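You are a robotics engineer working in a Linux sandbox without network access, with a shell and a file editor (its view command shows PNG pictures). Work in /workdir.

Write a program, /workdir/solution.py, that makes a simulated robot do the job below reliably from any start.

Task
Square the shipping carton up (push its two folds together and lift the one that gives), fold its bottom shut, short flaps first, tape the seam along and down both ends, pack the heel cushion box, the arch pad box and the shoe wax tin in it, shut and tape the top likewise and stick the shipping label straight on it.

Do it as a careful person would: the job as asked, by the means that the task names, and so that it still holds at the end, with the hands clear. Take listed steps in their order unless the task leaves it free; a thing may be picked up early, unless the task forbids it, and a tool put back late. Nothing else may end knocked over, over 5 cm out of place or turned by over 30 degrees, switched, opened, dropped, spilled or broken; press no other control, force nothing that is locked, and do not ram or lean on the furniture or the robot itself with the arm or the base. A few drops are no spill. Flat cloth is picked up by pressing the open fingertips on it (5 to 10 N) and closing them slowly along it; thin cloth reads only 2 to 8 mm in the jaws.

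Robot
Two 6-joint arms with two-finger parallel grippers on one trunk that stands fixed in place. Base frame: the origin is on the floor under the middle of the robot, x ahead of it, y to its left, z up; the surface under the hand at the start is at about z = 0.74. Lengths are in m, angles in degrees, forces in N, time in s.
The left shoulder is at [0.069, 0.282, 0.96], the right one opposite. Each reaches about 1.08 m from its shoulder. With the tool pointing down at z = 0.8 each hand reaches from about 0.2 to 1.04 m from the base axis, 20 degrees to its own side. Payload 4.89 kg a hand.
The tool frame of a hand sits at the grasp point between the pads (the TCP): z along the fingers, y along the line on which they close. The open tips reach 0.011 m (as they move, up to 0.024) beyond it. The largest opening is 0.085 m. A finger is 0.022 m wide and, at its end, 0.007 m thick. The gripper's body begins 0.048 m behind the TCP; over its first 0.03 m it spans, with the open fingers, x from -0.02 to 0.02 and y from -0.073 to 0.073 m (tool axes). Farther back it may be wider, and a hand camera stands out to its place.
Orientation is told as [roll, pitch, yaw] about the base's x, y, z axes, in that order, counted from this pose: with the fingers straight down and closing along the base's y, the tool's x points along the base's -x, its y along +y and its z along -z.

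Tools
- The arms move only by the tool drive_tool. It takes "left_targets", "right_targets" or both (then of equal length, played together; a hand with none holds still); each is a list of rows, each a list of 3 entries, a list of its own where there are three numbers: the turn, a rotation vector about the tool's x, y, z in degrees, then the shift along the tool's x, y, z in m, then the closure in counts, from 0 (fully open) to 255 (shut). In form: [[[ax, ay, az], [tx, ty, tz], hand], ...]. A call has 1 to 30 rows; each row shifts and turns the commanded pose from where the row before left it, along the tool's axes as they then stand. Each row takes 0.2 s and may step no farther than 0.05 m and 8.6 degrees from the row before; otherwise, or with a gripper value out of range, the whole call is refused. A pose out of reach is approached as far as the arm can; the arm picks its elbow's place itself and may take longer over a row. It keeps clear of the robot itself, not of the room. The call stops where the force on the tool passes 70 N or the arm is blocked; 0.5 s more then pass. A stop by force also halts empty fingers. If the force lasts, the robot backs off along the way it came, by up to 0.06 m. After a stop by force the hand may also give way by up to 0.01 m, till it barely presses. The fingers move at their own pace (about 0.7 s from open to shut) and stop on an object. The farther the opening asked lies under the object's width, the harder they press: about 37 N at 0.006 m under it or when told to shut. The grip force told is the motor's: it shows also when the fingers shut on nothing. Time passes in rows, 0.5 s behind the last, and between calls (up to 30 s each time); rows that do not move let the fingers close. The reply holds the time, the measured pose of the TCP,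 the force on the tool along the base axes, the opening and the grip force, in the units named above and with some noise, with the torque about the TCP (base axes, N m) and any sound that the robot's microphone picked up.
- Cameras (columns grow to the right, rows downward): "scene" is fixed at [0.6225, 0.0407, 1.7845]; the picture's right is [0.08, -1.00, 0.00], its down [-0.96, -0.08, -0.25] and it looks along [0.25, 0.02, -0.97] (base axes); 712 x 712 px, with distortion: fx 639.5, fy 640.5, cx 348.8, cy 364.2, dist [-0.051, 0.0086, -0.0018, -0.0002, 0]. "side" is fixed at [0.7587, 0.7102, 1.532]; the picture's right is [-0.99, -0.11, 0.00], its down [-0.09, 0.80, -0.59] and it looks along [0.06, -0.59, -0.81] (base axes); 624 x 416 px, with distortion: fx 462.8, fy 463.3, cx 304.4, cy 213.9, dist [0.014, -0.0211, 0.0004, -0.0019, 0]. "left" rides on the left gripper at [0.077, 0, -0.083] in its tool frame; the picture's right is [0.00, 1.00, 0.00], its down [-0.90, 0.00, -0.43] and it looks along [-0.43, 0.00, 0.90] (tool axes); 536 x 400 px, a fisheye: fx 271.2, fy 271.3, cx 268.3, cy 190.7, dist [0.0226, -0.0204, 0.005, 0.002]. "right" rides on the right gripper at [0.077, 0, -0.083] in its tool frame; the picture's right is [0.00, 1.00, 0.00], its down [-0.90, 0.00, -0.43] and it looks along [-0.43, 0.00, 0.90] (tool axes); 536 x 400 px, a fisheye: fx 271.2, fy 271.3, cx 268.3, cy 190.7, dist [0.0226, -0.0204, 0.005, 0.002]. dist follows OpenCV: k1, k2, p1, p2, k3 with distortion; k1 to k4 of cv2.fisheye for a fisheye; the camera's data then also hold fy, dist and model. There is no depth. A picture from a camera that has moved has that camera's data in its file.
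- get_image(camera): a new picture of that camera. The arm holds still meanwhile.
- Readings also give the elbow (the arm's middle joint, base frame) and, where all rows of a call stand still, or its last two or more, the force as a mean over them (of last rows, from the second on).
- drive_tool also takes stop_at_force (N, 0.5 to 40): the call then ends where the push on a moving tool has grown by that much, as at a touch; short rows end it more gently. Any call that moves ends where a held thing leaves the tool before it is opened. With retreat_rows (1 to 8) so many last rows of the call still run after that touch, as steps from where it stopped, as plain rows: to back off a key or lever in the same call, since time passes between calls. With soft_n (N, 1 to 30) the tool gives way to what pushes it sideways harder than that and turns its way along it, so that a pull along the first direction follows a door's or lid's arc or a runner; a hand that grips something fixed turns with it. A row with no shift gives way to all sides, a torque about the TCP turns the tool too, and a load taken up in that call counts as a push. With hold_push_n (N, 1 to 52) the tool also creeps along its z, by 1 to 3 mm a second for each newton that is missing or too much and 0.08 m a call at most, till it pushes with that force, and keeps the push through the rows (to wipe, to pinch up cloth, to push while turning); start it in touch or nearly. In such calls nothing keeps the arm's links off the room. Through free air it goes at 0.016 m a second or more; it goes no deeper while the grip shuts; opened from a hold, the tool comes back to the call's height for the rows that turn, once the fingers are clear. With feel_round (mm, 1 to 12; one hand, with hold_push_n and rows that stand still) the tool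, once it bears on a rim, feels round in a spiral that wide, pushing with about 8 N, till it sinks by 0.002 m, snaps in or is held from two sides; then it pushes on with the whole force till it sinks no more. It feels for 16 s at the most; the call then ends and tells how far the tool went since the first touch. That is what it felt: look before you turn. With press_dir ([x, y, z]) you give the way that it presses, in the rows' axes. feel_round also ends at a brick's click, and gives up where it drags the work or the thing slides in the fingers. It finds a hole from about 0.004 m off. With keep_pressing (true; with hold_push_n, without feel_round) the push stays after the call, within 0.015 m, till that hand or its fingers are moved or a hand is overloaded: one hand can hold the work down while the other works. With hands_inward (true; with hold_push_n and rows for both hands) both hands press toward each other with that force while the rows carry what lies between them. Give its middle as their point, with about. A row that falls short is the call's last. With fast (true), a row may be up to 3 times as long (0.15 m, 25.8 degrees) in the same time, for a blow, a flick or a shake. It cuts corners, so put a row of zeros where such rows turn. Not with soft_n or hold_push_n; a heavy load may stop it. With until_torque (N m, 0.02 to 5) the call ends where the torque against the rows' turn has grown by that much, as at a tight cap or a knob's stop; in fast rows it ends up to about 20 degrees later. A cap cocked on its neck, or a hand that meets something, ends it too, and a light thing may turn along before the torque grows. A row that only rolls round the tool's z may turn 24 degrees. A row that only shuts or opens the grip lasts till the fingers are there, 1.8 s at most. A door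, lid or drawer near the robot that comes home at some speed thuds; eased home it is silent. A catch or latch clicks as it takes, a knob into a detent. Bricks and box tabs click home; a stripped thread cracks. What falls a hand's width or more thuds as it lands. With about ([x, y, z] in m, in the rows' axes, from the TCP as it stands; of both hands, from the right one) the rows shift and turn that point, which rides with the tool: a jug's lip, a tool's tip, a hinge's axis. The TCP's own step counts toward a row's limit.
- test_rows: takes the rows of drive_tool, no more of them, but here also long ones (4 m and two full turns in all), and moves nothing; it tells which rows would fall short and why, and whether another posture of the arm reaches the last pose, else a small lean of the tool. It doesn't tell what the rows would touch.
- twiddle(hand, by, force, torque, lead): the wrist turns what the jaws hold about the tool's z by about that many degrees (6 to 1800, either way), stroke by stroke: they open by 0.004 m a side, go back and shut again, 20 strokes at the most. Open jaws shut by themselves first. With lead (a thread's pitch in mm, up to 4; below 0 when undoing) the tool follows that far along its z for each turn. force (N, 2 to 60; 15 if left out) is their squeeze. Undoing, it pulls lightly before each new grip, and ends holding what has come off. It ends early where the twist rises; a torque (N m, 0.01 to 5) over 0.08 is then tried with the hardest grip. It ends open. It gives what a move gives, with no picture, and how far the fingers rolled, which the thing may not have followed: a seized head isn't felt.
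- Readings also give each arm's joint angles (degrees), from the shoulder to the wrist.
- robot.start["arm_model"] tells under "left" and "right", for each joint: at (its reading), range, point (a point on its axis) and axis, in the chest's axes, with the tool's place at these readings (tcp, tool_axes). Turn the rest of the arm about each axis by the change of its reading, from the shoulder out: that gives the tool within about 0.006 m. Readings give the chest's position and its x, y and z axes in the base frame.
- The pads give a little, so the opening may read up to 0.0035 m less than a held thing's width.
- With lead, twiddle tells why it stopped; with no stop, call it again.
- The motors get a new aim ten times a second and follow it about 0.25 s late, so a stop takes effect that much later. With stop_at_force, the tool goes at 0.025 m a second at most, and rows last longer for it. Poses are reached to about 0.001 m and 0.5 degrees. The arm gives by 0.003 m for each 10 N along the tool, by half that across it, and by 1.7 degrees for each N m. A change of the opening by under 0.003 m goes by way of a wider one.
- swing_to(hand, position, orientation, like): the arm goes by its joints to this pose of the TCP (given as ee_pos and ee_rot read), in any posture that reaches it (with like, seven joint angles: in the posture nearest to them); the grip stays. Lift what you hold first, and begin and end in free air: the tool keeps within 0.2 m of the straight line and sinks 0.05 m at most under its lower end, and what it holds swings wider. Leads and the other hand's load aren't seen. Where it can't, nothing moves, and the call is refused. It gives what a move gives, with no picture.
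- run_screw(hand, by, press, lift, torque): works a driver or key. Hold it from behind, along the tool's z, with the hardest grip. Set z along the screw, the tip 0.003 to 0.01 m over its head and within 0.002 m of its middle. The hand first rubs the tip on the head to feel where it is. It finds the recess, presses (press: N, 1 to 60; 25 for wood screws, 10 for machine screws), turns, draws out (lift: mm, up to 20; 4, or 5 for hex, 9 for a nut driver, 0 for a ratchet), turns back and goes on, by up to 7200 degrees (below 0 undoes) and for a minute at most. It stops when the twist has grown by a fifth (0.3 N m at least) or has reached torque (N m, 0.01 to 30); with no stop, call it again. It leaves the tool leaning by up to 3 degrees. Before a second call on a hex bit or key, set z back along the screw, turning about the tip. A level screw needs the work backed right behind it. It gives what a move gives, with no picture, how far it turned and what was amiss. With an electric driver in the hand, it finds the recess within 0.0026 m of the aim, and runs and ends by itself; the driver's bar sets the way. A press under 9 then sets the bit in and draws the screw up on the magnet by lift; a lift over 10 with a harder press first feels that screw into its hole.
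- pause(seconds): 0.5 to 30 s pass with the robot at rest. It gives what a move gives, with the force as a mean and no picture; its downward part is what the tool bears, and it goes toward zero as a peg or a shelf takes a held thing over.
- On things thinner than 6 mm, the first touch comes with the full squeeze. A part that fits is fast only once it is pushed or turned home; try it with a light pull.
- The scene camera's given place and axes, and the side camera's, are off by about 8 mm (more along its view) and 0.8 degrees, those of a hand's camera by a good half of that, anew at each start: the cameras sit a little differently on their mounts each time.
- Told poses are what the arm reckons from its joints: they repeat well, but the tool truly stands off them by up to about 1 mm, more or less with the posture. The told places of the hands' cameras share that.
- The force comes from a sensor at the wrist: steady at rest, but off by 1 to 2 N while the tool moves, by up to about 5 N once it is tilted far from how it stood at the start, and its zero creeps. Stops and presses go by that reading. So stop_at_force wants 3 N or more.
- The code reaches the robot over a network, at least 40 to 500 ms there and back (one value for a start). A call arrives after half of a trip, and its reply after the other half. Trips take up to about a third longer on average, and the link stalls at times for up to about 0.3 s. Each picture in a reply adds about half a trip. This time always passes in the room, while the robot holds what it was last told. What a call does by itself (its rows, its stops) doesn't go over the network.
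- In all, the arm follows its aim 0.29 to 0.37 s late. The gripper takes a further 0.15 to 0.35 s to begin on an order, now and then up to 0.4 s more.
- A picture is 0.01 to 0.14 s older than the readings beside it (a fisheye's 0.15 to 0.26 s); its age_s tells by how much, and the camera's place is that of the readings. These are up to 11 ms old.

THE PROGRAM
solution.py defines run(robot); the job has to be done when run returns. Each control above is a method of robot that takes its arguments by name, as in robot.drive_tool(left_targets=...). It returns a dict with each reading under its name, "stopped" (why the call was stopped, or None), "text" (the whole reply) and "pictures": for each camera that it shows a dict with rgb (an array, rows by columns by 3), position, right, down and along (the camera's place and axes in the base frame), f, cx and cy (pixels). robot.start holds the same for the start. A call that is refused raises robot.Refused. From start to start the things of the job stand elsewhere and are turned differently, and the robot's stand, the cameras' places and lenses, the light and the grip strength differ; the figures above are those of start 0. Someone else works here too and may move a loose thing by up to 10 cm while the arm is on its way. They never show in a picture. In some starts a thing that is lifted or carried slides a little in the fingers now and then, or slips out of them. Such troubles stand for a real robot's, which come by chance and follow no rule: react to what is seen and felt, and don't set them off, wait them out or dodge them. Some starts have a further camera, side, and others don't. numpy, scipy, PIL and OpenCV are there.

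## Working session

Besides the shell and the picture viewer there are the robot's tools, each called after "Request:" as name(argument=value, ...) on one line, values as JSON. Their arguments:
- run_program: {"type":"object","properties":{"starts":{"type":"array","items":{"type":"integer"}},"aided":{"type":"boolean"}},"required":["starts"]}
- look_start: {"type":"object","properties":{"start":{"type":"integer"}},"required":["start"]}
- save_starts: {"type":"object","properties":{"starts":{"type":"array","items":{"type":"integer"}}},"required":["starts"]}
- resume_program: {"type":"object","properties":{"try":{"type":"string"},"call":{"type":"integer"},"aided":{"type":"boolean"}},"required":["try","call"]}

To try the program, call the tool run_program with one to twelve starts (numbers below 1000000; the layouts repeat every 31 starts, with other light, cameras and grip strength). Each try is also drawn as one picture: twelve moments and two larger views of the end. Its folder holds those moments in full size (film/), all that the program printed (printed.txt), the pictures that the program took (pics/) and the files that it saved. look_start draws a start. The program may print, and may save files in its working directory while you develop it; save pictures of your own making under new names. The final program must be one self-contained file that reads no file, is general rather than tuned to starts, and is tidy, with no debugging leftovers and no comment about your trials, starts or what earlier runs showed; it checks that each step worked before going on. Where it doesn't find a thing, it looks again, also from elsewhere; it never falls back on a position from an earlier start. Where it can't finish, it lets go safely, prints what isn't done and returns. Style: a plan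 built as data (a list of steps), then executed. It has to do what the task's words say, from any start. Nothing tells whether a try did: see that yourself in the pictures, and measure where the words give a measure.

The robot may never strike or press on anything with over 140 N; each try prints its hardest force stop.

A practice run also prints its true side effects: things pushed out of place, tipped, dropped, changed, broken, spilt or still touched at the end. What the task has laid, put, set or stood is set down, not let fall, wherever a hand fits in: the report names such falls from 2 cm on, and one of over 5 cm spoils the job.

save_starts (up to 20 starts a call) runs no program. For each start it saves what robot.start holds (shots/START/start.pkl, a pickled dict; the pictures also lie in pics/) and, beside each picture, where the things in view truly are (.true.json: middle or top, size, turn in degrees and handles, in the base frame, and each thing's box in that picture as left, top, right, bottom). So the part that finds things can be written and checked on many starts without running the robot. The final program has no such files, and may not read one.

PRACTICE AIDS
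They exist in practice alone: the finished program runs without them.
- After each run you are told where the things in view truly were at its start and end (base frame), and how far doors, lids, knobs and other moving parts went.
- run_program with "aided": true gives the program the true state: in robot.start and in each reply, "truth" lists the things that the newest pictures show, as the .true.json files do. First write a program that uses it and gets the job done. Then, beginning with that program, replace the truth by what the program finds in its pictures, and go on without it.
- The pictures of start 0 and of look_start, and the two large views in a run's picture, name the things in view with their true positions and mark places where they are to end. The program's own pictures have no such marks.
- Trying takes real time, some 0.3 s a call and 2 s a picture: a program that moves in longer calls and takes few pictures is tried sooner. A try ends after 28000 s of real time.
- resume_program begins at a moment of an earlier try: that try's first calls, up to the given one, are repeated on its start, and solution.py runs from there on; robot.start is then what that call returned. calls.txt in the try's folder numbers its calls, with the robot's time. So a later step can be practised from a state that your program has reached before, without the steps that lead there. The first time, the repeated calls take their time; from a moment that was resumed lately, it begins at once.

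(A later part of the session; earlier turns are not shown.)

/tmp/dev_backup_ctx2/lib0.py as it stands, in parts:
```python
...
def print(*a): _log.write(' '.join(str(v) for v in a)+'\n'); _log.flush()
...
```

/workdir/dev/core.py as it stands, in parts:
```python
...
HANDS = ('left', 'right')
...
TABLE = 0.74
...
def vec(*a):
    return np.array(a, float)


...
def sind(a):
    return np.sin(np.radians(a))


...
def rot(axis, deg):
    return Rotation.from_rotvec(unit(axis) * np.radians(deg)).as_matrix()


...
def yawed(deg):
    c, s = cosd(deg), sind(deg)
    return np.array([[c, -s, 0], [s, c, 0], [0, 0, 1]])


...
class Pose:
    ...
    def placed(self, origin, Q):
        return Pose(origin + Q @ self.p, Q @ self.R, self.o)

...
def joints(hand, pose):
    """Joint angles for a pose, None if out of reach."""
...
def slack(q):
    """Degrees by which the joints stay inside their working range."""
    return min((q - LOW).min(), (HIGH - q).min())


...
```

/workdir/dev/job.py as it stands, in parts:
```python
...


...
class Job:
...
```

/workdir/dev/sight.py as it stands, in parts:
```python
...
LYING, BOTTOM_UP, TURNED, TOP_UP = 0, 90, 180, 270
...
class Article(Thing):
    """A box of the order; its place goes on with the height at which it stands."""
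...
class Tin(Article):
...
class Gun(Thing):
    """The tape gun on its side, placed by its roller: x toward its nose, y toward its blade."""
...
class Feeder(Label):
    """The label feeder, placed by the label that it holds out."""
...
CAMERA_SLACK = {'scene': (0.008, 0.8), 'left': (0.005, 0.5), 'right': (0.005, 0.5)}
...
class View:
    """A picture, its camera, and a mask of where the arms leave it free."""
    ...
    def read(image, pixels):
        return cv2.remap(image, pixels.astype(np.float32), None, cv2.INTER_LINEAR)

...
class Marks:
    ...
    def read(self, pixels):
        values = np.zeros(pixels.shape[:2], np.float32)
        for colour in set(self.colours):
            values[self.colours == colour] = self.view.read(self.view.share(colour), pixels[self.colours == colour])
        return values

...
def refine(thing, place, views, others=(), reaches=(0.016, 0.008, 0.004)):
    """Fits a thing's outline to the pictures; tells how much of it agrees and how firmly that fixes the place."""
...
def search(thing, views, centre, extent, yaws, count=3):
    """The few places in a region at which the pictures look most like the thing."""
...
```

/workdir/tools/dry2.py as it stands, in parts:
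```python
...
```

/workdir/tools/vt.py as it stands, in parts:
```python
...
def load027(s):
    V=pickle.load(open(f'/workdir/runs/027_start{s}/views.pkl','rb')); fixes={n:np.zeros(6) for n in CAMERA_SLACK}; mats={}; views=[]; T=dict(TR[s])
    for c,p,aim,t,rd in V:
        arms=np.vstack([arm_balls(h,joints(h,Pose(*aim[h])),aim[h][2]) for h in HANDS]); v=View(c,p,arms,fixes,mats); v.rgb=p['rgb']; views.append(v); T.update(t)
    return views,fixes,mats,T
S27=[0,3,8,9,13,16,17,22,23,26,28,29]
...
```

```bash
    def __init__(self, rig):
        self.rig, self.mats = rig, {}
        self.fixes = {name: np.zeros(6) for name in CAMERA_SLACK}
        self.carton = Carton('carton', 0, 0, 0, 2, 0, 0)
        self.gun = Gun('tape gun', 0, 0, 90)
        self.feeder = Feeder('label feeder', 0, 0, 0, FEEDER_HEIGHT)
        self.board = OrderBoard('order board')
        self.goods = {article.name: article for article in (
            Article('heel cushion box', (0.11, 0.052, 0.036), 'blue'),
            Article('arch pad box', (0.12, 0.046, 0.03), 'yellow'),
            Tin('shoe wax tin', (0.05, 0.05, 0.025), 'red'))}
        self.things, self.settled = [], []
        rig.room = {'bench': UNSEEN_THINGS, 'back': BACK_OF_BENCH}

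    def map_room(self):
        self.rig.room = {thing.name: Blocks([part.corners for part in thing.parts()]) for thing in self.things}
        self.rig.room.update(bench=BENCH, back=BACK_OF_BENCH)

    def shoot(self, *cameras):
        rig = self.rig
        rig.pause()
        arms = [arm_balls(h, joints(h, rig.measured(h)), rig.opening(h)) for h in HANDS]
        loaded = np.vstack(arms + [rig.body(h) for h in HANDS])
        return [View(name, rig.robot.get_image(camera=name)['pictures'][name],
                     np.vstack(arms) if name in HANDS else loaded, self.fixes, self.mats) for name in cameras]

    def others(self, thing):
        return [part for other in self.things if other is not thing for part in other.parts()]

    def locate(self, thing, views, firmness=6, region=None):
        """Fits a thing to the views, near its last place or anywhere in a region; tells whether it is there."""
        others = self.others(thing)

        def best(places):
            fits = [refine(thing, place, views, others) for place in places]
            return max(fits, key=lambda fit: fit.share * fit.seen / (fit.seen + 10) + 0.03 * (fit is fits[0]))

        fit = Fit(thing.place, 0, 0, 99) if region else best(thing.guesses())
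        if fit.seen < 25 and not firmness:
            return True
        if fit.share < 0.8:
            centre, extent = region or (thing.foot(), (0.13, 0.13))
            found = best(search(thing, views, centre, extent, thing.place[2] + thing.turns))
            if found.share > fit.share + 0.1 and found.firmness >= 6:
                fit = found
        if fit.share < thing.least_share or fit.firmness < firmness:
            return False
        thing.place = fit.place
        return True

    def viewpoints(self, target, hands, turn=0, azimuths=AZIMUTHS, away=0.26, up=0.32):
        """Poses from which the hands' cameras see a point."""
        rig, goals = self.rig, {}
        for hand in hands:
            other = HANDS[hand == 'left']
            beside = {other: goals.get(other, rig.aim[other])} if other in goals or other not in hands else {}
            poses = [camera_pose(target + yawed(a) @ X * away * far + Z * up, target)
                     for far in (1, 0.7) for a in np.roll(azimuths[hand], -turn)]
            goals[hand] = rig.choose(poses, lambda pose: [{hand: pose, **beside}], enough=0.02)
        return goals

    def find(self, thing, hands=HANDS):
        """Looks at a thing from good viewpoints, and from others if it isn't found; returns the views."""
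        for turn in range(3):
            self.rig.travel(self.viewpoints(thing.middle(), hands, turn))
            views = self.shoot('scene', *hands)
            if self.locate(thing, views) or (turn and self.locate(thing, views, region=(vec(0.8, 0, 0), (0.24, 0.6)))):
                for other in self.things:
                    if other is not thing and other not in self.settled:
                        self.locate(other, views)
                self.map_room()
                return views
        raise Failure('the %s is not to be seen' % thing.name)

    def approach(self, thing, goals, margin=0.025):
        """Brings hands to the poses that goals() gives for a thing, and makes sure that it is still there."""
        for _ in range(4):
            before, poses = thing.place.copy(), goals()
            self.rig.travel(poses, margin)
            if not self.locate(thing, self.shoot('scene', *poses), firmness=0):
                self.find(thing, [h for h in poses if self.rig.load[h] is None])
                continue
            self.map_room()
            if np.linalg.norm(thing.place[:2] - before[:2]) < 0.01 and abs(thing.place[2] - before[2]) < 5:
                return
        raise Failure('the %s does not stay in one place' % thing.name)

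    def survey(self):
        """Finds everything on the bench, and with the flat carton's help how the cameras sit."""
        rig, carton = self.rig, self.carton
        self.things = []
        self.fixes.update({name: np.zeros(6) for name in CAMERA_SLACK})
        rig.travel({h: camera_pose(vec(0.55, 0.03 + 0.3 * SIDE[h], 1.2), vec(0.82, 0.03 + 0.28 * SIDE[h], TABLE))
                    for h in HANDS})
        views = self.shoot('scene', *HANDS)
        carton.place[:3] = search(carton, views, vec(0.8, 0.03, 0), (0.14, 0.26), carton.turns, 1)[0][:3]
        for turn in (1, 2):
            azimuths = {'left': (0, 105, 160, 130), 'right': (0, 200, 255, 230)}
            rig.travel(self.viewpoints(carton.foot(), HANDS, turn, azimuths, 0.24, 0.37))
            views += self.shoot(*HANDS)
        calibrate(carton, views, self.fixes)
        fit = refine(carton, carton.place, views)
        if fit.share < 0.75:
            raise Failure('the flat carton is not to be seen')
        self.things.append(carton)
        for side, things in ((-1, [self.gun, self.feeder]), (1, [*self.goods.values(), self.board])):
            for thing in things:
                region = carton.foot() + Y * 0.35 * side, (0.22, 0.26)
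                if not self.locate(thing, views, region=region) and not self.hunt(thing, region):
                    raise Failure('the %s is not to be seen' % thing.name)
                self.things.append(thing)
        self.map_room()

    def hunt(self, thing, region):
        """Looks for a thing in a region from other sides."""
        hand = HANDS[int(region[0][1] < 0)]
        for turn in range(3):
            self.rig.travel(self.viewpoints(region[0], [hand], turn, up=0.4))
            if self.locate(thing, self.shoot('scene', hand), region=region):
                return True
        return False
E
cat > dev/job.py <<'E'


# -------------------------------------------------------------- hand poses

WORK_X, WORK_YAW = 0.74, 50
GIVE = 0.00044
ACROSS = yawed(-90) @ DOWN
GUN_GRASP = Pose(vec(-0.185, 0.035, 0), frame(vec(sind(10), 0, -cosd(10)), X), 0.0)
GUN_BALLS = np.vstack([balls_along((0, 0, -0.016), (0, 0, 0.016), 0.011),
                       balls_along((-0.16, 0.035, 0), (-0.28, 0.035, 0), 0.016),
                       *(balls_along((-0.025, 0.02, k), (-0.06, 0.04, k), 0.016) for k in (-0.012, 0.012)),
                       np.c_[block(ROLL, (0.08, 0.08, 0.034), form=ROUND)[:, ::2].reshape(-1, 3), np.full(30, 0.014)]])

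# The right wall's angle as the carton opens, the right hand's lean and the push of both hands in N.
OPENING_ARC = ((10, 4, 32), (18, 2, 25), (25, 0, 20), (35, -5, 16), (50, -10, 11), (65, -15, 7))

# The roller's way: along the seam and over the top face in mm, and the gun's steepness.
TAPE_UP = ((-117, -40, 100), (-117, -4, 100), (-118, 5, 97), (-115, 10, 93), (-109, 11, 88), (-106, 7, 85), (-80, 6, 83))
TAPE_FIRST_HALF = ((-50, 6, 80), (-20, 6, 75))
TAPE_SECOND_HALF = ((30, 5, 55), (80, 4.5, 34), (95, 5, 8), (108, 4.5, 2))
TAPE_ROUND_EDGE = ((117, 0, 0), (121, -7, 0), (122, -14, 0))
TAPE_START, TAPE_END, TAPE_BASE = (-122, -55, 100), (122, -50, 0), 0.0012

# The label's pinched end as it is laid: angle and distance from its far edge, and the hand's pitch.
LABEL_ARC = ((55, 0.135, 30), (51, 0.12, 30), (45, 0.119, 28), (32, 0.12, 28), (20, 0.121, 28), (12, 0.121, 28),
             (7, 0.119, 28))
LABEL_PINCH, LABEL_ASIDE = 0.016, 0.038


def touch_pose(point, normal, R, o=0.0):
    """The fingertips just touch the plane through a point, from the side that its normal faces."""
    return Pose.tip(point + normal * (0.011 * abs(R[:, 0] @ normal) + (0.007 + o / 2) * abs(R[:, 1] @ normal)), R, o)


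def leaning(lean, camera):
    """Axes of a hand that points down, its wrist leaning toward a level vector by its length in degrees."""
    angle = np.linalg.norm(lean)
    return frame(-Z * cosd(angle) - lean * (sind(angle) / max(angle, 1e-9)), camera)


def flap_pose(hinge, out, angle, radius, R, o=0.0, away=0.0):
    """The fingertips on the outside of a flap that is folded inward by an angle."""
    along, normal = Z * cosd(angle) - out * sind(angle), out * cosd(angle) + Z * sind(angle)
    return touch_pose(hinge + along * radius + normal * (BOARD + away), normal, R, o)


def wall_pose(hand, splay, pitch, flip, raised, away):
    """Both fingertips against an end wall, as seen from the middle of the carton."""
    out = Y * SIDE[hand]
    R = frame(vec(cosd(pitch), 0, -sind(pitch)) * cosd(splay) - out * sind(splay), out * flip)
    return Pose.tip(out * (HALF_LENGTH + away) + R[:, 0] * flip * 0.011 + raised, R, 0.05)


def fold_poses(angle, lean, push):
    """The hands at the two folds of the lying carton, as seen from the middle of its lowest wall."""
    R = rot(X, lean) @ ACROSS
    fold = vec(0, -LENGTH / 2 - WIDTH * cosd(angle), BOARD + WIDTH * sind(angle))
    return {'left': Pose.tip(vec(0, LENGTH / 2 + 0.013 - push * GIVE, 0.0015), ACROSS, 0.052),
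            'right': Pose.tip(fold - R[:, 0] * (0.013 - push * GIVE) + R[:, 2] * 0.006 * (angle > 0), R, 0.052)}


def bending_pose(angle, away=0.0):
    """The right fingertips against the right wall of the lying carton."""
    along, out = vec(0, -cosd(angle), sind(angle)), vec(0, -sind(angle), -cosd(angle))
    tip = along * WIDTH - Y * 0.014 - Z * 0.02 if angle < 90 else along * 0.16 + out * 0.003 - Y * 0.011
    return Pose.tip(vec(0, -LENGTH / 2 - away, 0.003) + tip, rot(Y, -15) @ ACROSS)


def roller_pose(along, up, steepness):
    """The hand that holds the gun's roller at a place given in mm, as seen from the middle of the seam."""
    nose = -vec(cosd(steepness), 0, sind(steepness))
    return GUN_GRASP.placed(vec(along / 1000, 0, up / 1000 + TAPE_BASE), np.column_stack([nose, np.cross(Y, nose), Y]))


def pinch_pose(point, ahead, pitch, o=0.0):
    """One finger under a sheet and one over it."""
    return Pose.tip(point, frame(ahead * cosd(pitch) - Z * sind(pitch), np.cross(ahead, Z))).opened(o)


def at(origin, Q, station):
    return {hand: pose.placed(origin, Q) for hand, pose in station.items()}


# --------------------------------------------------------------------- job

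def require(condition, complaint):
    if not condition:
        raise Failure(complaint)


class Job:
    """The steps of the job. Each one looks, acts, and checks what it did."""

    def __init__(self, robot):
        self.rig = Rig(robot)
        self.bench = Bench(self.rig)
        self.carton = self.bench.carton
        self.held = dict.fromkeys(HANDS)
        self.taken_from = dict.fromkeys(HANDS)

    def survey(self):
        self.bench.survey()

    def room_at(self, balls, place):
        moved = moved_balls(balls, vec(place[0], place[1], TABLE), yawed(place[2]))
        return self.rig.room_gap(moved, ('bench', 'carton'))

    # ---- squaring up

    def squaring_place(self):
        """The nearest place for the flat carton with room for the hands at its folds and a free way there."""
        start = self.carton.place[:3]
        corners = block(Z * 0.004, (2 * (LONG_HINGE + FLAP), LENGTH + WIDTH + BOARD, 0))[0]
        rim = np.vstack([balls_along(a, b, 0.002) for a, b in zip(corners, np.roll(corners, 1, 0))])
        hands = np.vstack([moved_balls(hand_balls(pose.o), pose.p + Y * WIDTH / 2, pose.R)
                           for pose in fold_poses(0, 5, -14).values()])
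        needed = np.vstack([rim, hands[hands[:, 2] < 0.12]])
        if 0.73 < start[0] < 0.82 and abs(start[2]) < 10 and self.room_at(needed, start) > 0.01:
            return start

        def merit(place):
            return min(self.room_at(needed, place), 0.02) - np.abs((place - start) * (0.03, 0.03, 0.0001)).sum()

        places = np.array(list(product(np.arange(0.75, 0.812, 0.02), start[1] + np.arange(-0.1, 0.1, 0.005), (-7, 0, 7))))
        least = min(0.005, self.room_at(rim, start) - 0.002)
        for place in sorted(places, key=merit, reverse=True):
            if all(self.room_at(rim, between) > least for between in np.linspace(start, place, 12)):
                return place
        return start

    def make_room(self):
        """Slides the flat carton, under the fingertips, to where both folds can be reached."""
        rig, carton = self.rig, self.carton

        def press(place, height):
            return at(vec(place[0], place[1], TABLE + height), yawed(place[2]),
                      {h: Pose.tip(Y * 0.15 * SIDE[h], ACROSS, 0.052) for h in HANDS})

        if np.allclose(self.squaring_place(), carton.place[:3]):
            return
        self.bench.approach(carton, lambda: press(carton.place, 0.14))
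        goal = self.squaring_place()
        rig.move(press(carton.place, 0.025))
        rig.move(press(carton.place, 0.004), *(press(p, 0.004) for p in np.linspace(carton.place[:3], goal, 5)[1:]),
                 step=0.01, turn=3)
        rig.move(press(goal, 0.02), press(goal, 0.14))
        carton.place[:3] = goal
        self.bench.find(carton)
        require(np.abs((carton.place[:3] - goal) * (1, 1, 0.002)).max() < 0.008, 'the carton did not slide along')

    def open_up(self):
        """Pushes the two folds together and lifts the one that gives."""
        rig, carton = self.rig, self.carton

        def folds(angle, lean, push, shift=0.0):
            return at(carton.front() + carton.axes()[:, 1] * shift, carton.axes(), fold_poses(angle, lean, push))

        def raised(station, height):
            return {h: pose + Z * height for h, pose in station.items()}

        self.bench.approach(carton, lambda: raised(folds(0, 5, -14), 0.13))
        rig.move(raised(folds(0, 5, -14), 0.02))
        lifted = folds(0, 5, 10)
        lifted['right'] += carton.axes() @ vec(0, 0.001, 0.03)
        rig.move(folds(0, 5, -14), folds(0, 5, 0), folds(0, 5, 9), lifted, step=0.007)
        arc = [folds(angle, lean, push, -0.025 * ramp(angle, 25, 50)) for angle, lean, push in OPENING_ARC]
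        rig.move(arc[0], step=0.003, dwell=2)
        rig.move(*arc[1:], step=0.012)
        rig.pause(3)
        rig.move(folds(50, -10, 0, -0.025), folds(35, -5, -10, -0.025), raised(folds(25, 0, -25, -0.025), 0.03), step=0.02)
        rig.move({'left': rig.aim['left'] + Z * 0.1, 'right': rig.aim['right'] + Z * 0.1})
        carton.place[:2] -= 0.025 * carton.axes()[:2, 1]
        carton.place, carton.opened = carton.sheared(35), True
        self.bench.map_room()
        self.bench.find(carton)
        require(carton.place[3] > 22, 'the carton did not open')

    def set_square(self):
        """Holds the carton by a flap and bends its walls past square, so that they spring back to it."""
        rig, carton = self.rig, self.carton
        R = rot(Y, -55) @ DOWN

        def pin(back, up):
            return at(carton.front(), carton.axes(), {'left': touch_pose(vec(-0.109 - back, -0.015, BOARD + up), Z, R)})

        def bend(angle, away=0.0, up=0.0):
            return at(carton.front() + Z * up, carton.axes(), {'right': bending_pose(angle, away)})

        self.bench.approach(carton, lambda: {**pin(0.08, 0.04), **bend(carton.place[3], 0.02, 0.07)}, margin=0.02)
        start = carton.place[3]
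        rig.move({**pin(0.035, 0.012), **bend(start, 0.02, 0.03)}, {**pin(0, 0.008), **bend(start, 0.012)}, step=0.03)
        rig.move(pin(0, -0.0045), step=0.005, dwell=1)
        sweep = [bend(angle) for angle in np.linspace(start, 131, 10)]
        rig.move(*sweep, step=0.035)
        rig.pause(8)
        rig.move(*(bend(angle) for angle in (120, 105, 90, 75)), bend(65, 0.02), step=0.035)
        rig.move({**pin(0, 0.012), **bend(65, 0.03, 0.03)}, pin(0.08, 0.04))
        carton.place = carton.sheared(82)
        self.bench.map_room()
        self.bench.find(carton)
        require(abs(carton.place[3] - 90) < 14, 'the carton does not stay square')

    # ---- turning the carton

    def work_place(self):
        """The place on the bench with the most room round the standing carton."""
        probe = np.array([[0, 0, 0.04, 0], [0.05, 0, 0.04, 0]])
        y = max(np.arange(-0.08, 0.16, 0.005),
                key=lambda y: min(self.room_at(probe, (WORK_X, y, 0)), 0.27) - 0.1 * abs(y - 0.05))
        return vec(WORK_X, y)

    def carry(self, tipped, yaw):
        """Takes the carton between both hands and sets it down at the work place, tipped and turned."""
        rig, carton = self.rig, self.carton
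        tip, place, grips = tipped - carton.tipped, self.work_place(), {}

        def way():
            corners = all_corners(carton.shape(90, *carton.place[4:])) - Z * carton.height(90)
            frames = []
            for share, lift in [(0, 0)] + [(f, 0.014) for f in np.linspace(0, 1, 13)] + [(1, -0.0015)]:
                Q = yawed(carton.place[2] + (yaw - carton.place[2]) * share) @ rot(Y, tip * share)
                xy = carton.place[:2] + (place - carton.place[:2]) * share
                frames.append((np.r_[xy, TABLE + lift - (corners @ Q[2]).min()], Q))
            return frames

        def hold(frame, away, grips):
            return at(*frame, {h: wall_pose(h, *grip, away) for h, grip in grips.items()})

        def stations(frames, grips):
            return [hold(frames[0], 0.03, grips), hold(frames[-1], 0.025, grips)] + [hold(f, 0, grips) for f in frames[::2]]

        def ready():
            frames = way()
            raised = rot(Y, -tip) @ Z * 0.012 * (tipped == TOP_UP)
            options = list(product((45, 35, 55, 28, 65), (45, 55, 35, 65, 25) if tip else (60, 75, 45, 90), (1, -1), [raised]))
            grips.clear()
            for hand in HANDS:
                grips[hand] = rig.choose(options, lambda grip: stations(frames, {**grips, hand: grip}), ['carton'])
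            return hold(frames[0], 0.03, grips)

        self.bench.approach(carton, ready)
        frames = way()
        rig.move(hold(frames[0], -0.005, grips), step=0.01, dwell=1)
        rig.move(*(hold(frame, -0.005, grips) for frame in frames[1:-1]), dwell=1)
        rig.move(hold(frames[-1], -0.005, grips), hold(frames[-1], 0.025, grips), step=0.007)
        carton.place[:4], carton.tipped = (*place, yaw, 90), tipped
        if tip:
            carton.place[4:] = FLAPS_OPEN
        self.bench.map_room()
        self.bench.find(carton)
        require(np.abs((carton.place[:3] - (*place, yaw)) * (1, 1, 0.003)).max() < 0.03, 'the carton did not go along')

    def keep_in_place(self):
        """Brings the carton back if it has left the work place."""
        if np.abs((self.carton.place[:3] - (*self.work_place(), WORK_YAW)) * (1, 1, 0.004)).max() > 0.035:
            self.carry(self.carton.tipped, WORK_YAW)

    # ---- flaps

    def fold_short_flaps(self, angle):
        """Bends both short flaps past flat, so that they stay down."""
        rig, carton = self.rig, self.carton

        def flaps(angle, away=0.0):
            origin, Q = carton.top()
            outs = {h: Q[:, 0] * SIDE[h] for h in HANDS}
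            return {h: flap_pose(origin + out * LENGTH / 2 + Z * (SHORT_HINGE - HALF_HEIGHT), out, angle, 0.06,
                                 rot(Y, -15) @ leaning(out * 15, out), away=away) for h, out in outs.items()}

        self.keep_in_place()
        self.bench.approach(carton, lambda: flaps(0, 0.025))
        rig.move(flaps(0), *(flaps(a) for a in np.linspace(15, angle, 9)))
        rig.pause(4)
        rig.move(*(flaps(a) for a in np.linspace(angle - 15, 40, 5)), flaps(30, 0.03))
        carton.place[4:] = SHORT_FOLDED
        self.bench.map_room()
        self.bench.find(carton)
        require(carton.place[4] > 45, 'the short flaps do not stay down')

    def fold_long_flaps(self):
        """Holds the short flaps down and folds the long ones over them."""
        rig, carton = self.rig, self.carton

        def press(height):
            return {'left': touch_pose(vec(0, -0.04, height), Z, leaning(Y, -Y), OPEN).placed(*carton.top())}

        def flap(hand, angle, away=0.0):
            out, (lean, radius) = -Y * SIDE[hand], {'left': (15, 0.08), 'right': (22, 0.084)}[hand]
            return {hand: flap_pose(out * WIDTH / 2 - Z * 0.001, out, angle, radius - (radius - 0.055) * angle / 90,
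                                    leaning(out * lean, out), 0.05, away).placed(*carton.top())}

        self.keep_in_place()
        self.bench.approach(carton, lambda: {**press(0.11), **flap('right', 0, 0.025)})
        rig.move(press(0.03), press(-0.028), step=0.025, dwell=1)
        rig.move(*(flap('right', a) for a in (0, 8, 16, 25, 35, 45, 60, 75, 90)), flap('right', 90, -0.004))
        rig.move(press(0.125))
        rig.travel(flap('left', 0, 0.02))
        rig.move(*(flap('left', a) for a in np.linspace(0, 92, 9)))
        rig.pause(4)
        rig.move(*({**flap('left', a, away), **flap('right', a, away)} for a, away in ((70, 0), (50, 0), (35, 0.03))))
        carton.place[4:] = LONG_FOLDED
        self.bench.map_room()
        self.bench.find(carton)
        require(carton.place[5] > 35, 'the long flaps do not stay down')

    # ---- taking and setting down

    def take(self, hand, thing, grasp, width, opening, balls):
        """Picks a thing up at the pose that grasp() gives."""
        rig = self.rig
        self.bench.approach(thing, lambda: {hand: grasp().opened(opening).back(0.09)})
        pose = grasp()
        rig.move({hand: pose.opened(opening).back(0.05)}, {hand: pose.opened(opening)}, step=0.02)
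        rig.grip(**{hand: 0.0})
        require(abs(rig.opening(hand) - width) < 0.007, 'the %s is not in the fingers' % thing.name)
        self.held[hand], self.taken_from[hand] = Held(thing, pose), (thing, pose.opened(0.0), opening)
        rig.load[hand] = moved_balls(balls(), *pose.inverse())
        self.bench.things.remove(thing)
        self.bench.map_room()
        rig.move({hand: rig.aim[hand] + Z * 0.015}, {hand: rig.aim[hand] + Z * 0.08}, step=0.025)

    def check_hold(self, hand):
        """Sees how the thing sits in the hand."""
        held = self.held[hand]
        views = self.bench.shoot(hand)
        held.pose = self.rig.measured(hand)
        fit = refine(held, held.place, views)
        if fit.share > 0.5:
            held.place = fit.place

    def set_down(self, hand, pose, opening):
        """Lowers the held thing from over its place until it stands, and lets go."""
        rig, (thing, _, _) = self.rig, self.taken_from[hand]
        pose = self.held[hand].carrying(pose)
        rig.move({hand: pose + Z * 0.012}, step=0.025, dwell=1)
        rig.move({hand: pose - Z * 0.008}, step=0.004, stop_at_force=3.5)
        self.held[hand] = rig.load[hand] = None
        rig.grip(**{hand: opening})
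        self.bench.things.append(thing)

    def put_back(self, hand):
        rig, (_, pose, opening) = self.rig, self.taken_from[hand]
        rig.travel({hand: pose + Z * 0.07})
        self.check_hold(hand)
        self.set_down(hand, pose, opening)
        rig.move({hand: rig.aim[hand].back(0.09)})
        self.bench.map_room()

    # ---- taping

    def tape(self):
        """Holds the long flaps shut and runs a strip up one end, along the seam and down the other end."""
        rig, bench, carton, gun = self.rig, self.bench, self.carton, self.bench.gun

        def gun_frame():
            return gun.foot() + Z * GUN_HEIGHT, gun.axes()

        def hold(height, o):
            return {'left': touch_pose(vec(0.06, 0, height), Z, leaning(X * 20, X), o).placed(*carton.top())}

        self.keep_in_place()
        self.take('right', gun, lambda: GUN_GRASP.placed(*gun_frame()), 0.022, 0.055,
                  lambda: moved_balls(GUN_BALLS, *gun_frame()))
        bench.approach(carton, lambda: hold(0.11, OPEN))
        rig.move(hold(0.06, OPEN), hold(0.004, 0.065), hold(-0.009, 0.065), step=0.014)
        carton.place[4:] = FLAPS_SHUT
        bench.map_room()
        self.lay_strip()
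        self.put_back('right')
        self.check_tape()
        carton.bottom_shut = True

    def lay_strip(self):
        rig, (origin, Q), offset = self.rig, self.carton.top(), np.zeros(3)

        def roller(way_point):
            return {'right': self.held['right'].carrying(roller_pose(*(way_point + offset)).placed(origin, Q))}

        def steady(height, along, lean):
            return {'left': touch_pose(vec(along, -0.068, height), Z, leaning(-Y * lean, -Y)).placed(origin, Q)}

        def roll(way, step):
            rig.move(*(roller(way_point) for way_point in way), step=step, turn=6, dwell=2)

        rig.travel(roller(TAPE_START - X * 25))
        self.check_hold('right')
        roll([TAPE_START - X * 12], 0.012)
        idle_force, idle_torque, reach, push = rig.force('right'), rig.torque('right'), 0.0, 0.0
        while push < 5.6:
            require(reach < 22, 'the roller does not meet the carton')
            reach += min(5.0, (6.6 - push) * 1.2) * (push > 0 or reach > 0) + 1e-3
            roll([TAPE_START + X * reach], 0.006)
            push = (rig.torque('right') - idle_torque) @ Q[:, 1] / 0.175
        offset[0] = reach - push * 1.2
        roll(TAPE_UP, 0.008)
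        require(rig.heard('rip'), 'the tape did not take hold')
        offset[1] = np.clip(((rig.force('right') - idle_force)[2] - 10) * 0.35, -4, 4)
        roll(TAPE_FIRST_HALF, 0.012)
        rest = [roller(way_point) for way_point in TAPE_FIRST_HALF[-1:] + TAPE_SECOND_HALF + (TAPE_END,)]
        spot = rig.choose(list(product((0, -0.03, 0.03), (15, 25, 35))),
                          lambda spot: [{**steady(0, *spot), **station} for station in rest], ['carton'])
        rig.move({'left': rig.aim['left'].back(0.04).opened(OPEN) + Q[:, 0] * 0.02})
        rig.travel(steady(0.03, *spot), margin=0.015)
        rig.move(steady(-0.005, *spot), step=0.012)
        roll(TAPE_SECOND_HALF, 0.012)
        offset[:2] = offset[0] + offset[1], 0
        roll(TAPE_ROUND_EDGE, 0.005)
        offset[0] += np.clip(((rig.force('right') - idle_force) @ Q[:, 0] - 5.5) * 0.35, -3, 3)
        roll([TAPE_END], 0.008)
        for steepness in (42, 52, 56, 60, 64):
            roll([TAPE_END + vec(2, 0, steepness)], 0.008)
            if rig.heard('snap'):
                break
        rig.move({**roller(TAPE_END + vec(30, 0, steepness)), **steady(0.05, *spot)}, step=0.015)

    def check_tape(self):
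        """Looks for the strip along the seam and on both end walls, and for flaps that stay shut."""
        bench, carton = self.bench, self.carton
        azimuths = {'left': (140, 120, 160), 'right': (300, 285, 270)}
        self.rig.travel(bench.viewpoints(carton.top()[0], HANDS, 0, azimuths, 0.26, 0.2))
        views = bench.shoot('scene', *HANDS)
        if not bench.locate(carton, views):
            views += bench.find(carton)
        bench.map_room()
        require(carton.place[5] > 80, 'the flaps do not stay shut')
        origin, Q = carton.top()
        spots = [(vec(along, 0, 0), Z) for along in np.linspace(-0.1, 0.1, 7)]
        spots += [(vec(end * HALF_LENGTH, 0, -depth), X * end) for end in (-1, 1) for depth in (0.015, 0.03)]
        for spot, normal in spots:
            points = origin + (spot + np.outer((-0.055, -0.008, 0.008, 0.055), Y)) @ Q.T
            contrasts = [view.tape_contrast(points, Q @ normal) for view in views]
            require(max((c for c in contrasts if c is not None), default=1) > 0.12, 'the tape does not cover the seam')

    # ---- packing

    def pack(self, name, along, across, camera, lean):
        """Sets an article on the carton's floor, at a place given from its middle."""
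        rig, bench, carton, article = self.rig, self.bench, self.carton, self.bench.goods[name]
        height, width = article.size[2] / 2 + 0.006, article.size[1]
        opening, chosen = width + 0.018, []

        def grasp(turn):
            inside = Pose(Z * height, leaning(-Y * lean, Y * camera), 0.0)
            return inside.placed(article.foot() + Z * article.place[3], yawed(article.place[2] + turn))

        def best_grasp():
            turns = range(0, 360, 15) if isinstance(article, Tin) else (90, 270)
            turns = sorted(turns, key=lambda turn: np.linalg.norm(turn_between(grasp(turn).R, stowed().R)))
            chosen[:] = [rig.choose(turns, lambda turn: [{'left': grasp(turn).opened(opening).back(d)} for d in (0, 0.09)],
                                    [name, 'order board', 'bench'], enough=0.008)]
            return grasp(chosen[0])

        def stowed():
            inside = Pose(vec(along, across, 2 * BOARD + height), leaning(-Y * lean, Y * camera), 0.0)
            return inside.placed(carton.foot(), carton.top()[1])

        def balls():
            points = all_corners(article.parts())
            return np.c_[points, np.full(len(points), 0.004)]

        self.keep_in_place()
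        self.take('left', article, best_grasp, width, opening, balls)
        bench.approach(carton, lambda: {'left': stowed() + Z * 0.215})
        self.check_hold('left')
        rig.move({'left': self.held['left'].carrying(stowed() + Z * 0.21)})
        self.set_down('left', stowed(), width + 0.012)
        rig.move({'left': rig.aim['left'] + Z * 0.05}, {'left': rig.aim['left'] + Z * 0.22}, step=0.035)
        article.place = np.r_[stowed().p[:2], carton.place[2], 2 * BOARD]
        bench.settled.append(article)
        bench.map_room()
        require(bench.locate(article, bench.shoot('left', 'scene'), firmness=2), 'the %s is not in the carton' % name)
        bench.things.remove(article)
        bench.map_room()

    # ---- labelling

    def label(self):
        """Peels the label off the feeder, lays it along one top flap and presses it on."""
        rig, bench, carton, feeder = self.rig, self.bench, self.carton, self.bench.feeder
        edge = vec(-LABEL_LENGTH / 2, LABEL_ASIDE, TAPE_BASE)

        def peel(ahead, up, o=0.0):
            point = vec(LABEL_PINCH - LABEL_LENGTH / 2 + ahead, 0, FEEDER_HEIGHT + 0.0005 + up)
            return {'right': pinch_pose(point, X, 20, o).placed(feeder.foot(), feeder.axes())}

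        def lay(angle, distance, pitch):
            return {'right': pinch_pose(edge + vec(cosd(angle), 0, sind(angle)) * distance, -X, pitch).placed(*carton.top())}

        def press(along, height):
            R = leaning(vec(-8, -8, 0), -X)
            return {'left': touch_pose(edge + vec(along, 0, height), Z, R, 0.05).placed(*carton.top())}

        def dabs(*spots):
            return [press(along, height) for along in spots for height in (0.01, -0.004, -0.004, 0.01)]

        self.keep_in_place()
        bench.approach(feeder, lambda: peel(-0.05, 0.004, 0.03), margin=0.015)
        rig.move(peel(0, 0.002, 0.03), step=0.015)
        rig.move(peel(0, 0.002), dwell=4, may_stop=True)
        bench.settled.append(feeder)
        rig.move(*(peel(*way) for way in ((0, 0.008), (0.001, 0.02), (0.005, 0.04), (0.012, 0.06), (0.02, 0.09), (0.02, 0.13))),
                 step=0.012)
        rig.load['right'] = balls_along((0, 0, 0.07), (0, 0, 0.1), 0.05)
        bench.find(carton, ['left'])
        rig.travel(lay(60, 0.16, 30))
        rig.load['right'] = None
        rig.move(*(lay(*way) for way in LABEL_ARC), step=0.009)
        rig.travel(press(0.023, 0.03), margin=0.015)
        rig.move(*dabs(0.023, 0.06)[:-1], step=0.012)
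        loose = rig.aim['right'].opened(0.008) + Z * 0.001
        rig.move({'right': loose}, dwell=3, may_stop=True)
        rig.move({'right': loose.back(0.04)}, {'right': loose.back(0.08) + Z * 0.03}, step=0.008)
        rig.move(press(0.06, 0.01), *dabs(0.095, 0.122), press(0.122, 0.06), step=0.012)
        self.check_label()

    def check_label(self):
        bench, carton = self.bench, self.carton
        views = bench.find(carton)
        origin, Q = carton.top()
        label = Label('label', *(origin + Q[:, 1] * LABEL_ASIDE)[:2], carton.place[2] + 90, origin[2] - TABLE + 0.001)
        require(bench.locate(label, views), 'the label is not on the carton')
        require(abs(wrap(label.place[2] - carton.place[2], 90)) < 5, 'the label is not straight')

    # ---- ending

    def withdraw(self):
        self.rig.travel({h: Pose(vec(0.52, 0.36 * SIDE[h], 1.1), DOWN, OPEN) for h in HANDS})


Step = namedtuple('Step', 'title action arguments', defaults=((),))

PLAN = [
    Step('find the things on the bench', Job.survey),
    Step('make room at the folds of the carton', Job.make_room),
    Step('push the folds together and lift one', Job.open_up),
    Step('set the carton square', Job.set_square),
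    Step('stand it bottom up', Job.carry, (BOTTOM_UP, WORK_YAW)),
    Step('fold the short bottom flaps', Job.fold_short_flaps, (125,)),
    Step('fold the long bottom flaps', Job.fold_long_flaps),
    Step('tape the bottom', Job.tape),
    Step('lay the carton on its side', Job.carry, (TURNED, 0)),
    Step('stand it top up', Job.carry, (TOP_UP, WORK_YAW)),
    Step('pack the heel cushion box', Job.pack, ('heel cushion box', 0.036, -0.027, 1, 3)),
    Step('pack the arch pad box', Job.pack, ('arch pad box', -0.036, -0.022, 1, 4)),
    Step('pack the shoe wax tin', Job.pack, ('shoe wax tin', 0.036, 0.058, -1, 8)),
    Step('fold the short top flaps', Job.fold_short_flaps, (120,)),
    Step('fold the long top flaps', Job.fold_long_flaps),
    Step('tape the top', Job.tape),
    Step('stick the label on', Job.label),
    Step('take the hands away', Job.withdraw),
]


def run(robot):
    job = Job(robot)
    for number, step in enumerate(PLAN):
        try:
            step.action(job, *step.arguments)
        except Failure as failure:
            print('Could not %s: %s.' % (step.title, failure))
            print('Not done: %s.' % '; '.join(later.title for later in PLAN[number:]))
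            return
E
python3 - <<'E'
s=open('/workdir/dev/sight.py').read()
s=s.replace('''    def outline(self, parts, others=(), spacing=0.008):''','''    def tape_contrast(self, points, normal):
        """How much more amber the inner two of four points on a face are than the outer two; None if they aren't seen."""
        pixels = self.project(points[None])
        if unit(self.pose()[0] - points[1]) @ normal < 0.25 or self.read(self.free, pixels).min() < 0.5:
            return None
        amber = self.read(cv2.blur(self.tone[..., 1], (3, 3)), pixels)[0]
        return amber[1:3].min() - amber[::3].mean()

    def outline(self, parts, others=(), spacing=0.008):''')
s=s.replace(", 'tape': (0, 1, 0, 0.5, 0.8)}","}")
open('/workdir/dev/sight.py','w').write(s)
E
cat > tools/mk.sh <<'E'
#!/bin/bash
# mk.sh [extra files]: builds solution.py
cd /workdir; cat dev/core.py dev/sight.py dev/scene.py dev/job.py "$@" > solution.py; python3 -m py_compile solution.py && echo built $(wc -l < solution.py) lines
E
chmod +x tools/mk.sh; tools/mk.sh
cat > tools/dry2.py <<'E'
# dry2.py starts... : kinematic dry run of the whole plan with stubbed vision
import sys,os,time,pickle,builtins
src=''.join(open('/workdir/dev/%s.py'%n).read() for n in('core','sight','scene','job'))
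exec(compile(src,'solution.py','exec'))
TR=pickle.load(open('/workdir/tools/truth.pkl','rb')); np.set_printoptions(precision=3,suppress=True,linewidth=200)
VERB=os.environ.get('V'); LIM=float(os.environ.get('LIM',0.006))
class Fake:
    def __init__(s,st):
        s.t=0; s.n=0; s.pics=0; s.P={h:Pose(st[h+'_ee_pos'],Rotation.from_euler('xyz',st[h+'_ee_rot'],degrees=True).as_matrix()@DOWN,st[h+'_opening']) for h in HANDS}; s.job=None; s.tq=0; s.start=s.rd(); s.notes={}; s.width=None
    def rd(s):
        d={'t':s.t,'stopped':None,'text':'heard: rip, snap'}; s.tq+=0.6
        for h in HANDS:
            d[h+'_ee_pos']=s.P[h].p.tolist(); d[h+'_ee_rot']=Rotation.from_matrix(s.P[h].R@DOWN).as_euler('xyz',degrees=True).tolist(); d[h+'_opening']=s.P[h].o; d[h+'_contact_force']=[0,0,0]; d[h+'_ft_torque']=[-s.tq*.64,-s.tq*.77,0]
            if s.job and s.width and s.width[0]==h and s.P[h].o<s.width[1]: d[h+'_opening']=s.width[1]
        return d
    def pause(s,seconds): s.t+=seconds+0.3; return s.rd()
    def drive_tool(s,left_targets=None,right_targets=None,**kw):
        T={h:t for h,t in zip(HANDS,(left_targets,right_targets)) if t}; s.n+=1; n=len(next(iter(T.values()))); worst={}; rig=s.job.rig
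        f=sys._getframe().f_back; trav=False
        while f.f_code.co_name in('play','move','travel','grip','roll','approach'): trav|=f.f_code.co_name=='travel'; f=f.f_back
        for i in range(n):
            for h,t in T.items():
                a,d,g=t[i]; P=s.P[h]
                assert np.linalg.norm(d)<=0.05 and np.linalg.norm(a)<=8.6,(a,d)
                q0=joints(h,P); s.P[h]=P=Pose(P.p+P.R@d,P.R@Rotation.from_rotvec(np.radians(a)).as_matrix(),OPEN*(1-g/255)); q=joints(h,P)
                if slack(q)<0: worst[h+' limit']=np.round(q)
                if np.abs(q-q0).max()>30: worst[h+' jump']=np.round(q-q0)
            if i%2 and i<n-1: continue
            B={h:rig.body(h,s.P[h].opened(max(s.P[h].o,s.width[1] if s.width and s.width[0]==h and rig.load[h] is not None else 0))) for h in HANDS}
            G={'arms':ball_gap(*B.values())}; G.update({h[0]+'-'+k:b.gap(B[h]) for h in T for k,b in rig.room.items()})
            for k,v in G.items():
                if k[2:]=='carton' and not trav and f.f_code.co_name not in('pack','set_down'): continue
                if k[2:]=='bench' and f.f_code.co_name in('open_up','make_room','set_square','take','set_down','put_back'): continue
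                if f.f_code.co_name in('take','set_down','put_back') and k[2:] in('order board',): continue
                if v<LIM: worst[k]=round(float(min(v,worst.get(k,1))),4)
        s.t+=0.2*n+0.8
        if worst: print('   !!',s.title,'|',f.f_code.co_name,f.f_lineno,'travel' if trav else '',worst)
        return s.rd()
def true_places(b,T):
    t=T['shipping carton inside']; y=t['yaw']+90; c=np.array(t['top'])+yawed(y)@vec(0.045,-0.09,0); b.carton.place[:3]=c[0],c[1],y
    ok=True
    for th,n in [(b.gun,'red tape gun'),(b.feeder,'shipping label'),(b.board,'arch pad box')]+[(g,g.name) for g in b.goods.values()]:
        t=T.get(n)
        if not t and n=='shipping label' and 'label feeder' in T: t=dict(T['label feeder']); t['centre']=np.array(t['centre'])-yawed(t['yaw']+90)@X*0.014
        if not t: print('missing',n); ok=False; continue
        c=np.array(t['centre']); y=t['yaw']
        if th is b.gun: c=c-yawed(y)@vec(-0.1425,0.0515,0)
        if th is b.feeder: y+=90
        th.place[:3]=c[0],c[1],y; b.things.append(th)
    b.things.append(b.carton); b.map_room(); return ok
def shoot(self,*c): self.rig.pause(); self.rig.robot.t+=0.5*len(c); self.rig.robot.pics+=len(c); return []
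Bench.shoot=shoot; Bench.locate=lambda *a,**k:True
Job.check_hold=lambda self,h: self.bench.shoot(h)
_take=Job.take
def take(self,hand,thing,grasp,width,*a): self.rig.robot.width=(hand,width); _take(self,hand,thing,grasp,width,*a)
Job.take=take
_sd=Job.set_down
def sd(self,*a): _sd(self,*a); self.rig.robot.width=None
Job.set_down=sd
_choose=Rig.choose
def choose(self,options,stations,ignore=(),enough=0.015):
    o=_choose(self,options,stations,ignore,enough); l=self.leeway(stations(o),ignore)
    if (VERB or l<enough-0.008) and not isinstance(o,Pose): print('      choose',self.robot.title,o,'%.3f'%l)
    return o
Rig.choose=choose
if __name__=='__main__':
  for s in map(int,sys.argv[1:]):
    st=pickle.load(open(f'/workdir/shots/{s}/start.pkl','rb')); F=Fake(st); F.job=job=Job(F); t0=time.process_time(); print('== start',s); F.title='survey'
    job.rig.travel({h: camera_pose(vec(0.55, 0.03 + 0.3 * SIDE[h], 1.2), vec(0.82, 0.03 + 0.28 * SIDE[h], TABLE)) for h in HANDS})
    if not true_places(job.bench,TR[s]): continue
    print('   flat',job.carton.place[:3],'->',job.squaring_place(),'work',job.work_place())
    for step in PLAN[1:]:
        F.title=step.title; t1=F.t; c1=time.process_time()
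        try: step.action(job,*step.arguments)
        except Failure as e:
            import traceback; print('   FAIL',step.title,e,[(f.name,f.lineno) for f in traceback.extract_tb(e.__traceback__)][1:]); break
        if VERB: print('   %-40s sim %.0f cpu %.1f'%(step.title,F.t-t1,time.process_time()-c1))
    print('   calls',F.n,'pics',F.pics,'sim',round(F.t),'cpu',round(time.process_time()-t0,1))
E
V=1 python3 tools/dry2.py 2
```

```text
built 1595 lines
== start 2
missing red tape gun
```

```bash
cd /workdir && cat > /tmp/t6.py <<'E'
exec(open('/workdir/tools/vt.py').read())
for s in S27:
    V=pickle.load(open(f'/workdir/runs/027_start{s}/views.pkl','rb'))
    for c,p,aim,t,rd in V:
        for n,v in t.items(): TR[s].setdefault(n,v)
for s in range(31):
    T=TR[s]; st=pickle.load(open(f'/workdir/shots/{s}/start.pkl','rb'))
    miss=[n for n in('red tape gun','shipping label','heel cushion box','arch pad box','shoe wax tin') if n not in T and not(n=='shipping label' and 'label feeder' in T)]
    if not miss: continue
    fixes={n:np.zeros(6) for n in CAMERA_SLACK}; mats={}
    if s in S27: views,fixes,mats,_=load027(s)
    else: views=[View('scene',st['pictures']['scene'],np.array([[0,0,-5,0.01]]),fixes,mats)]
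    for n in miss:
        th={'red tape gun':Gun(n,0,0,90),'shipping label':Feeder(n,0,0,0,0.075),'heel cushion box':Article(n,(0.11,0.052,0.036),'blue'),'arch pad box':Article(n,(0.12,0.046,0.03),'yellow'),'shoe wax tin':Tin(n,(.05,.05,.025),'red')}[n]
        right=n in('red tape gun','shipping label')
        fs=[refine(th,p,views) for p in search(th,views,vec(0.82,-0.3 if right else 0.38),(0.2,0.26),th.place[2]+th.turns)]; f=max(fs,key=lambda f:f.share)
        c=np.r_[f.place[:2],0.76]; y=f.place[2]
        if n=='red tape gun': c=c+yawed(y)@vec(-0.1425,0.0515,0)
        if n=='shipping label': y-=90
        print(s,n,np.round(c*1e3),round(y),'%.2f'%f.share)
        if f.share>0.3: T[n]={'centre':c.tolist(),'yaw':y,'est':True}
pickle.dump(TR,open('/workdir/tools/truth2.pkl','wb'))
E
python3 /tmp/t6.py; sed -i 's#tools/truth.pkl#tools/truth2.pkl#' tools/dry2.py; V=1 python3 tools/dry2.py 2
```

```text
1 red tape gun [ 897. -385.  760.] 91 0.70
2 red tape gun [ 887. -402.  760.] 91 0.93
4 red tape gun [ 864. -461.  760.] 90 0.95
5 red tape gun [ 898. -299.  760.] 91 0.91
6 red tape gun [ 876. -450.  760.] 90 0.91
10 red tape gun [ 890. -454.  760.] 92 0.97
11 red tape gun [ 957. -437.  760.] 92 0.89
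12 red tape gun [ 920. -393.  760.] 91 0.95
15 red tape gun [ 897. -301.  760.] 91 0.91
18 red tape gun [ 885. -270.  760.] 89 0.85
20 red tape gun [ 894. -331.  760.] 95 0.96
21 red tape gun [ 900. -445.  760.] 90 0.91
23 red tape gun [ 902. -282.  760.] 88 0.51
24 red tape gun [ 885. -222.  760.] 89 0.92
25 red tape gun [ 861. -402.  760.] 90 0.90
29 red tape gun [ 891. -453.  760.] 86 0.44
30 red tape gun [ 878. -430.  760.] 77 0.93
== start 2
   flat [ 0.788 -0.02   0.   ] -> [ 0.788 -0.02   0.   ] work [0.74 0.01]
   make room at the folds of the carton     sim 0 cpu 0.0
   push the folds together and lift one     sim 30 cpu 1.2
   set the carton square                    sim 32 cpu 1.3
      choose stand it bottom up (45, 45, 1, array([-0.,  0.,  0.])) 0.035
   FAIL stand it bottom up there is no room for the arms [('carry', 1274), ('approach', 990), ('ready', 1271), ('choose', 62), ('choose', 342)]
   calls 16 pics 12 sim 64 cpu 2.8
```

```bash
cd /workdir && cat > /tmp/t7.py <<'E'
exec(open('/workdir/tools/dry2.py').read().split("if __name__")[0])
for y in(-0.05,0.12):
 for name,(y0,y1,h0,h1) in {'tip1':(0,50,0.0935,0.141),'tip2':(50,0,0.141,0.0935),'tip3':(0,50,0.0935,0.053)}.items():
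  for h in HANDS:
    print(name,h,y)
    for splay in (25,35,45,55,65):
        row=[]
        for flip in(1,-1):
          for pitch in (5,15,25,35,45,55):
            m=99
            for f in np.linspace(0,1,7):
                Q=yawed(y0+(y1-y0)*f)@rot(Y,90*f); P=wall_pose(h,splay,pitch,flip,0*Z,0).placed(vec(0.74,y,TABLE+h0+(h1-h0)*f+0.04*sind(180*f)),Q)
                m=min(m,slack(joints(h,P)))
            row.append('%4d'%m)
          row.append('|')
        if max(int(v) for v in row if v!='|')>0: print('   ',splay,*row)
E
python3 /tmp/t7.py | head -90
```

```text
tip1 left -0.05
    25   16   27   39   34   25   17 |    9    9   10   12   15   17 |
    35   16   27   39   31   22   14 |    8    6    5    4    4    5 |
    45   19   29   33   29   21   13 |    6    2   -1   -4   -8   -4 |
    55   21   21   21   21   21   16 |    2   -3   -8   -2    0   -4 |
    65    9    9    9    9    9    9 |   -1   -8    0   -4   -6    2 |
tip1 right -0.05
tip2 left -0.05
    25    9   13   20   29   10  -13 |    9   13   20   24   10  -13 |
    35   21   24   30   37   25    5 |   21   24   30   32   25    5 |
    45   21   30   30   28   26   24 |   21   30   30   28   26   24 |
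    55   16   20   20   18   17   16 |   16   20   20   18   17   16 |
    65   11   11   10    9    8    7 |   11   11   10    9    8    7 |
tip2 right -0.05
    25   -5    1    9   17   19  -13 |   -5    1    9   17   20  -13 |
    35   -9   -3   -5    0    6   11 |   -9   -1    6   14   22   14 |
    45   -1   -8    0    0   -7    0 |   -1    2    8   14   20   25 |
    55  -13   -1    0   -8    0   -6 |  -13    8   12   14    9   -2 |
tip3 left -0.05
    25   16   27   39   34   25   17 |    9    9   10   12   15   17 |
    35   16   27   39   31   22   14 |    8    6    5    4    4    5 |
    45   19   29   33   29   21   13 |    6    2   -1   -4   -8   -4 |
    55   21   21   21   21   21   16 |    2   -3   -8   -2    0   -4 |
    65    9    9    9    9    9    9 |   -1   -8    0   -4   -6    2 |
tip3 right -0.05
    25    5  -13  -13  -13  -13  -13 |    5  -13  -13  -13  -13  -13 |
tip1 left 0.12
    25    9   21   33   34   28   23 |    9   21   31   34   28   23 |
    35   12   25   29   28   22   16 |   12   25   27   28   22   16 |
    45   14   15   17   19   16   10 |   14   15   17   19   16   10 |
    55    3    4    6    8   11    5 |    3    4    6    8    9    5 |
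    65   -7   -5   -2    0    3    5 |   -7   -5   -2   -4   -6    2 |
tip1 right 0.12
tip2 left 0.12
    25   18   27   30   30   23    0 |   18   27   30   30   23    0 |
    35   10   22   26   26   27   16 |   10   22   26   26   27   16 |
    45    4   13   22   24   24   24 |    4   13   22   24   24   24 |
    55    0    7   14   20   20   20 |    0    7   14   20   20   20 |
    65   -2    2    7   11   11   10 |   -2    2    7   11   11   10 |
tip2 right 0.12
    25    7   10   15   21  -13  -13 |    7   10   15   21  -13  -13 |
    35   -2    1    7   14   18  -13 |   -2    1    7   14   18  -13 |
    45  -10   -3    3    7   12   11 |  -10   -3    3   10   16   11 |
    55  -13   -1    4   -2   -6  -13 |  -13    0    4    8   -6  -13 |
tip3 left 0.12
    25    9   21   33   34   28   23 |    9   21   31   34   28   23 |
    35   12   25   29   28   22   16 |   12   25   27   28   22   16 |
    45   14   15   17   19   16   10 |   14   15   17   19   16   10 |
    55    3    4    6    8   11    5 |    3    4    6    8    9    5 |
    65   -7   -5   -2    0    3    5 |   -7   -5   -2   -4   -6    2 |
tip3 right 0.12
```

```bash
cd /workdir && python3 - <<'E'
s=open('dev/job.py').read()
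s=s.replace("""    Step('stand it bottom up', Job.carry, (BOTTOM_UP, WORK_YAW)),
""","""    Step('stand it bottom up', Job.carry, (BOTTOM_UP, 0)),
    Step('turn its bottom seam to the gun', Job.carry, (BOTTOM_UP, WORK_YAW)),
""")
s=s.replace("""    Step('stand it top up', Job.carry, (TOP_UP, WORK_YAW)),
""","""    Step('stand it top up', Job.carry, (TOP_UP, 0)),
    Step('turn its top seam to the gun', Job.carry, (TOP_UP, WORK_YAW)),
""")
open('dev/job.py','w').write(s)
E
V=1 python3 tools/dry2.py 2
```

```text
== start 2
   flat [ 0.788 -0.02   0.   ] -> [ 0.788 -0.02   0.   ] work [0.74 0.01]
   make room at the folds of the carton     sim 0 cpu 0.0
   push the folds together and lift one     sim 30 cpu 1.2
   set the carton square                    sim 32 cpu 1.4
      choose stand it bottom up (45, 45, 1, array([-0.,  0.,  0.])) 0.051
      choose stand it bottom up (45, 45, -1, array([-0.,  0.,  0.])) 0.039
   stand it bottom up                       sim 24 cpu 1.3
      choose turn its bottom seam to the gun (45, 60, 1, array([0., 0., 0.])) 0.057
      choose turn its bottom seam to the gun (45, 60, 1, array([0., 0., 0.])) 0.015
   turn its bottom seam to the gun          sim 22 cpu 1.3
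   fold the short bottom flaps              sim 20 cpu 1.1
   fold the long bottom flaps               sim 30 cpu 1.1
   !! tape the bottom | take 1347  {'r-tape gun': -0.0098}
      choose tape the bottom (0, 15) 0.032
   FAIL tape the bottom no clear way for the arms [('tape', 1402), ('put_back', 1376), ('travel', 360)]
   calls 59 pics 41 sim 223 cpu 10.3
```

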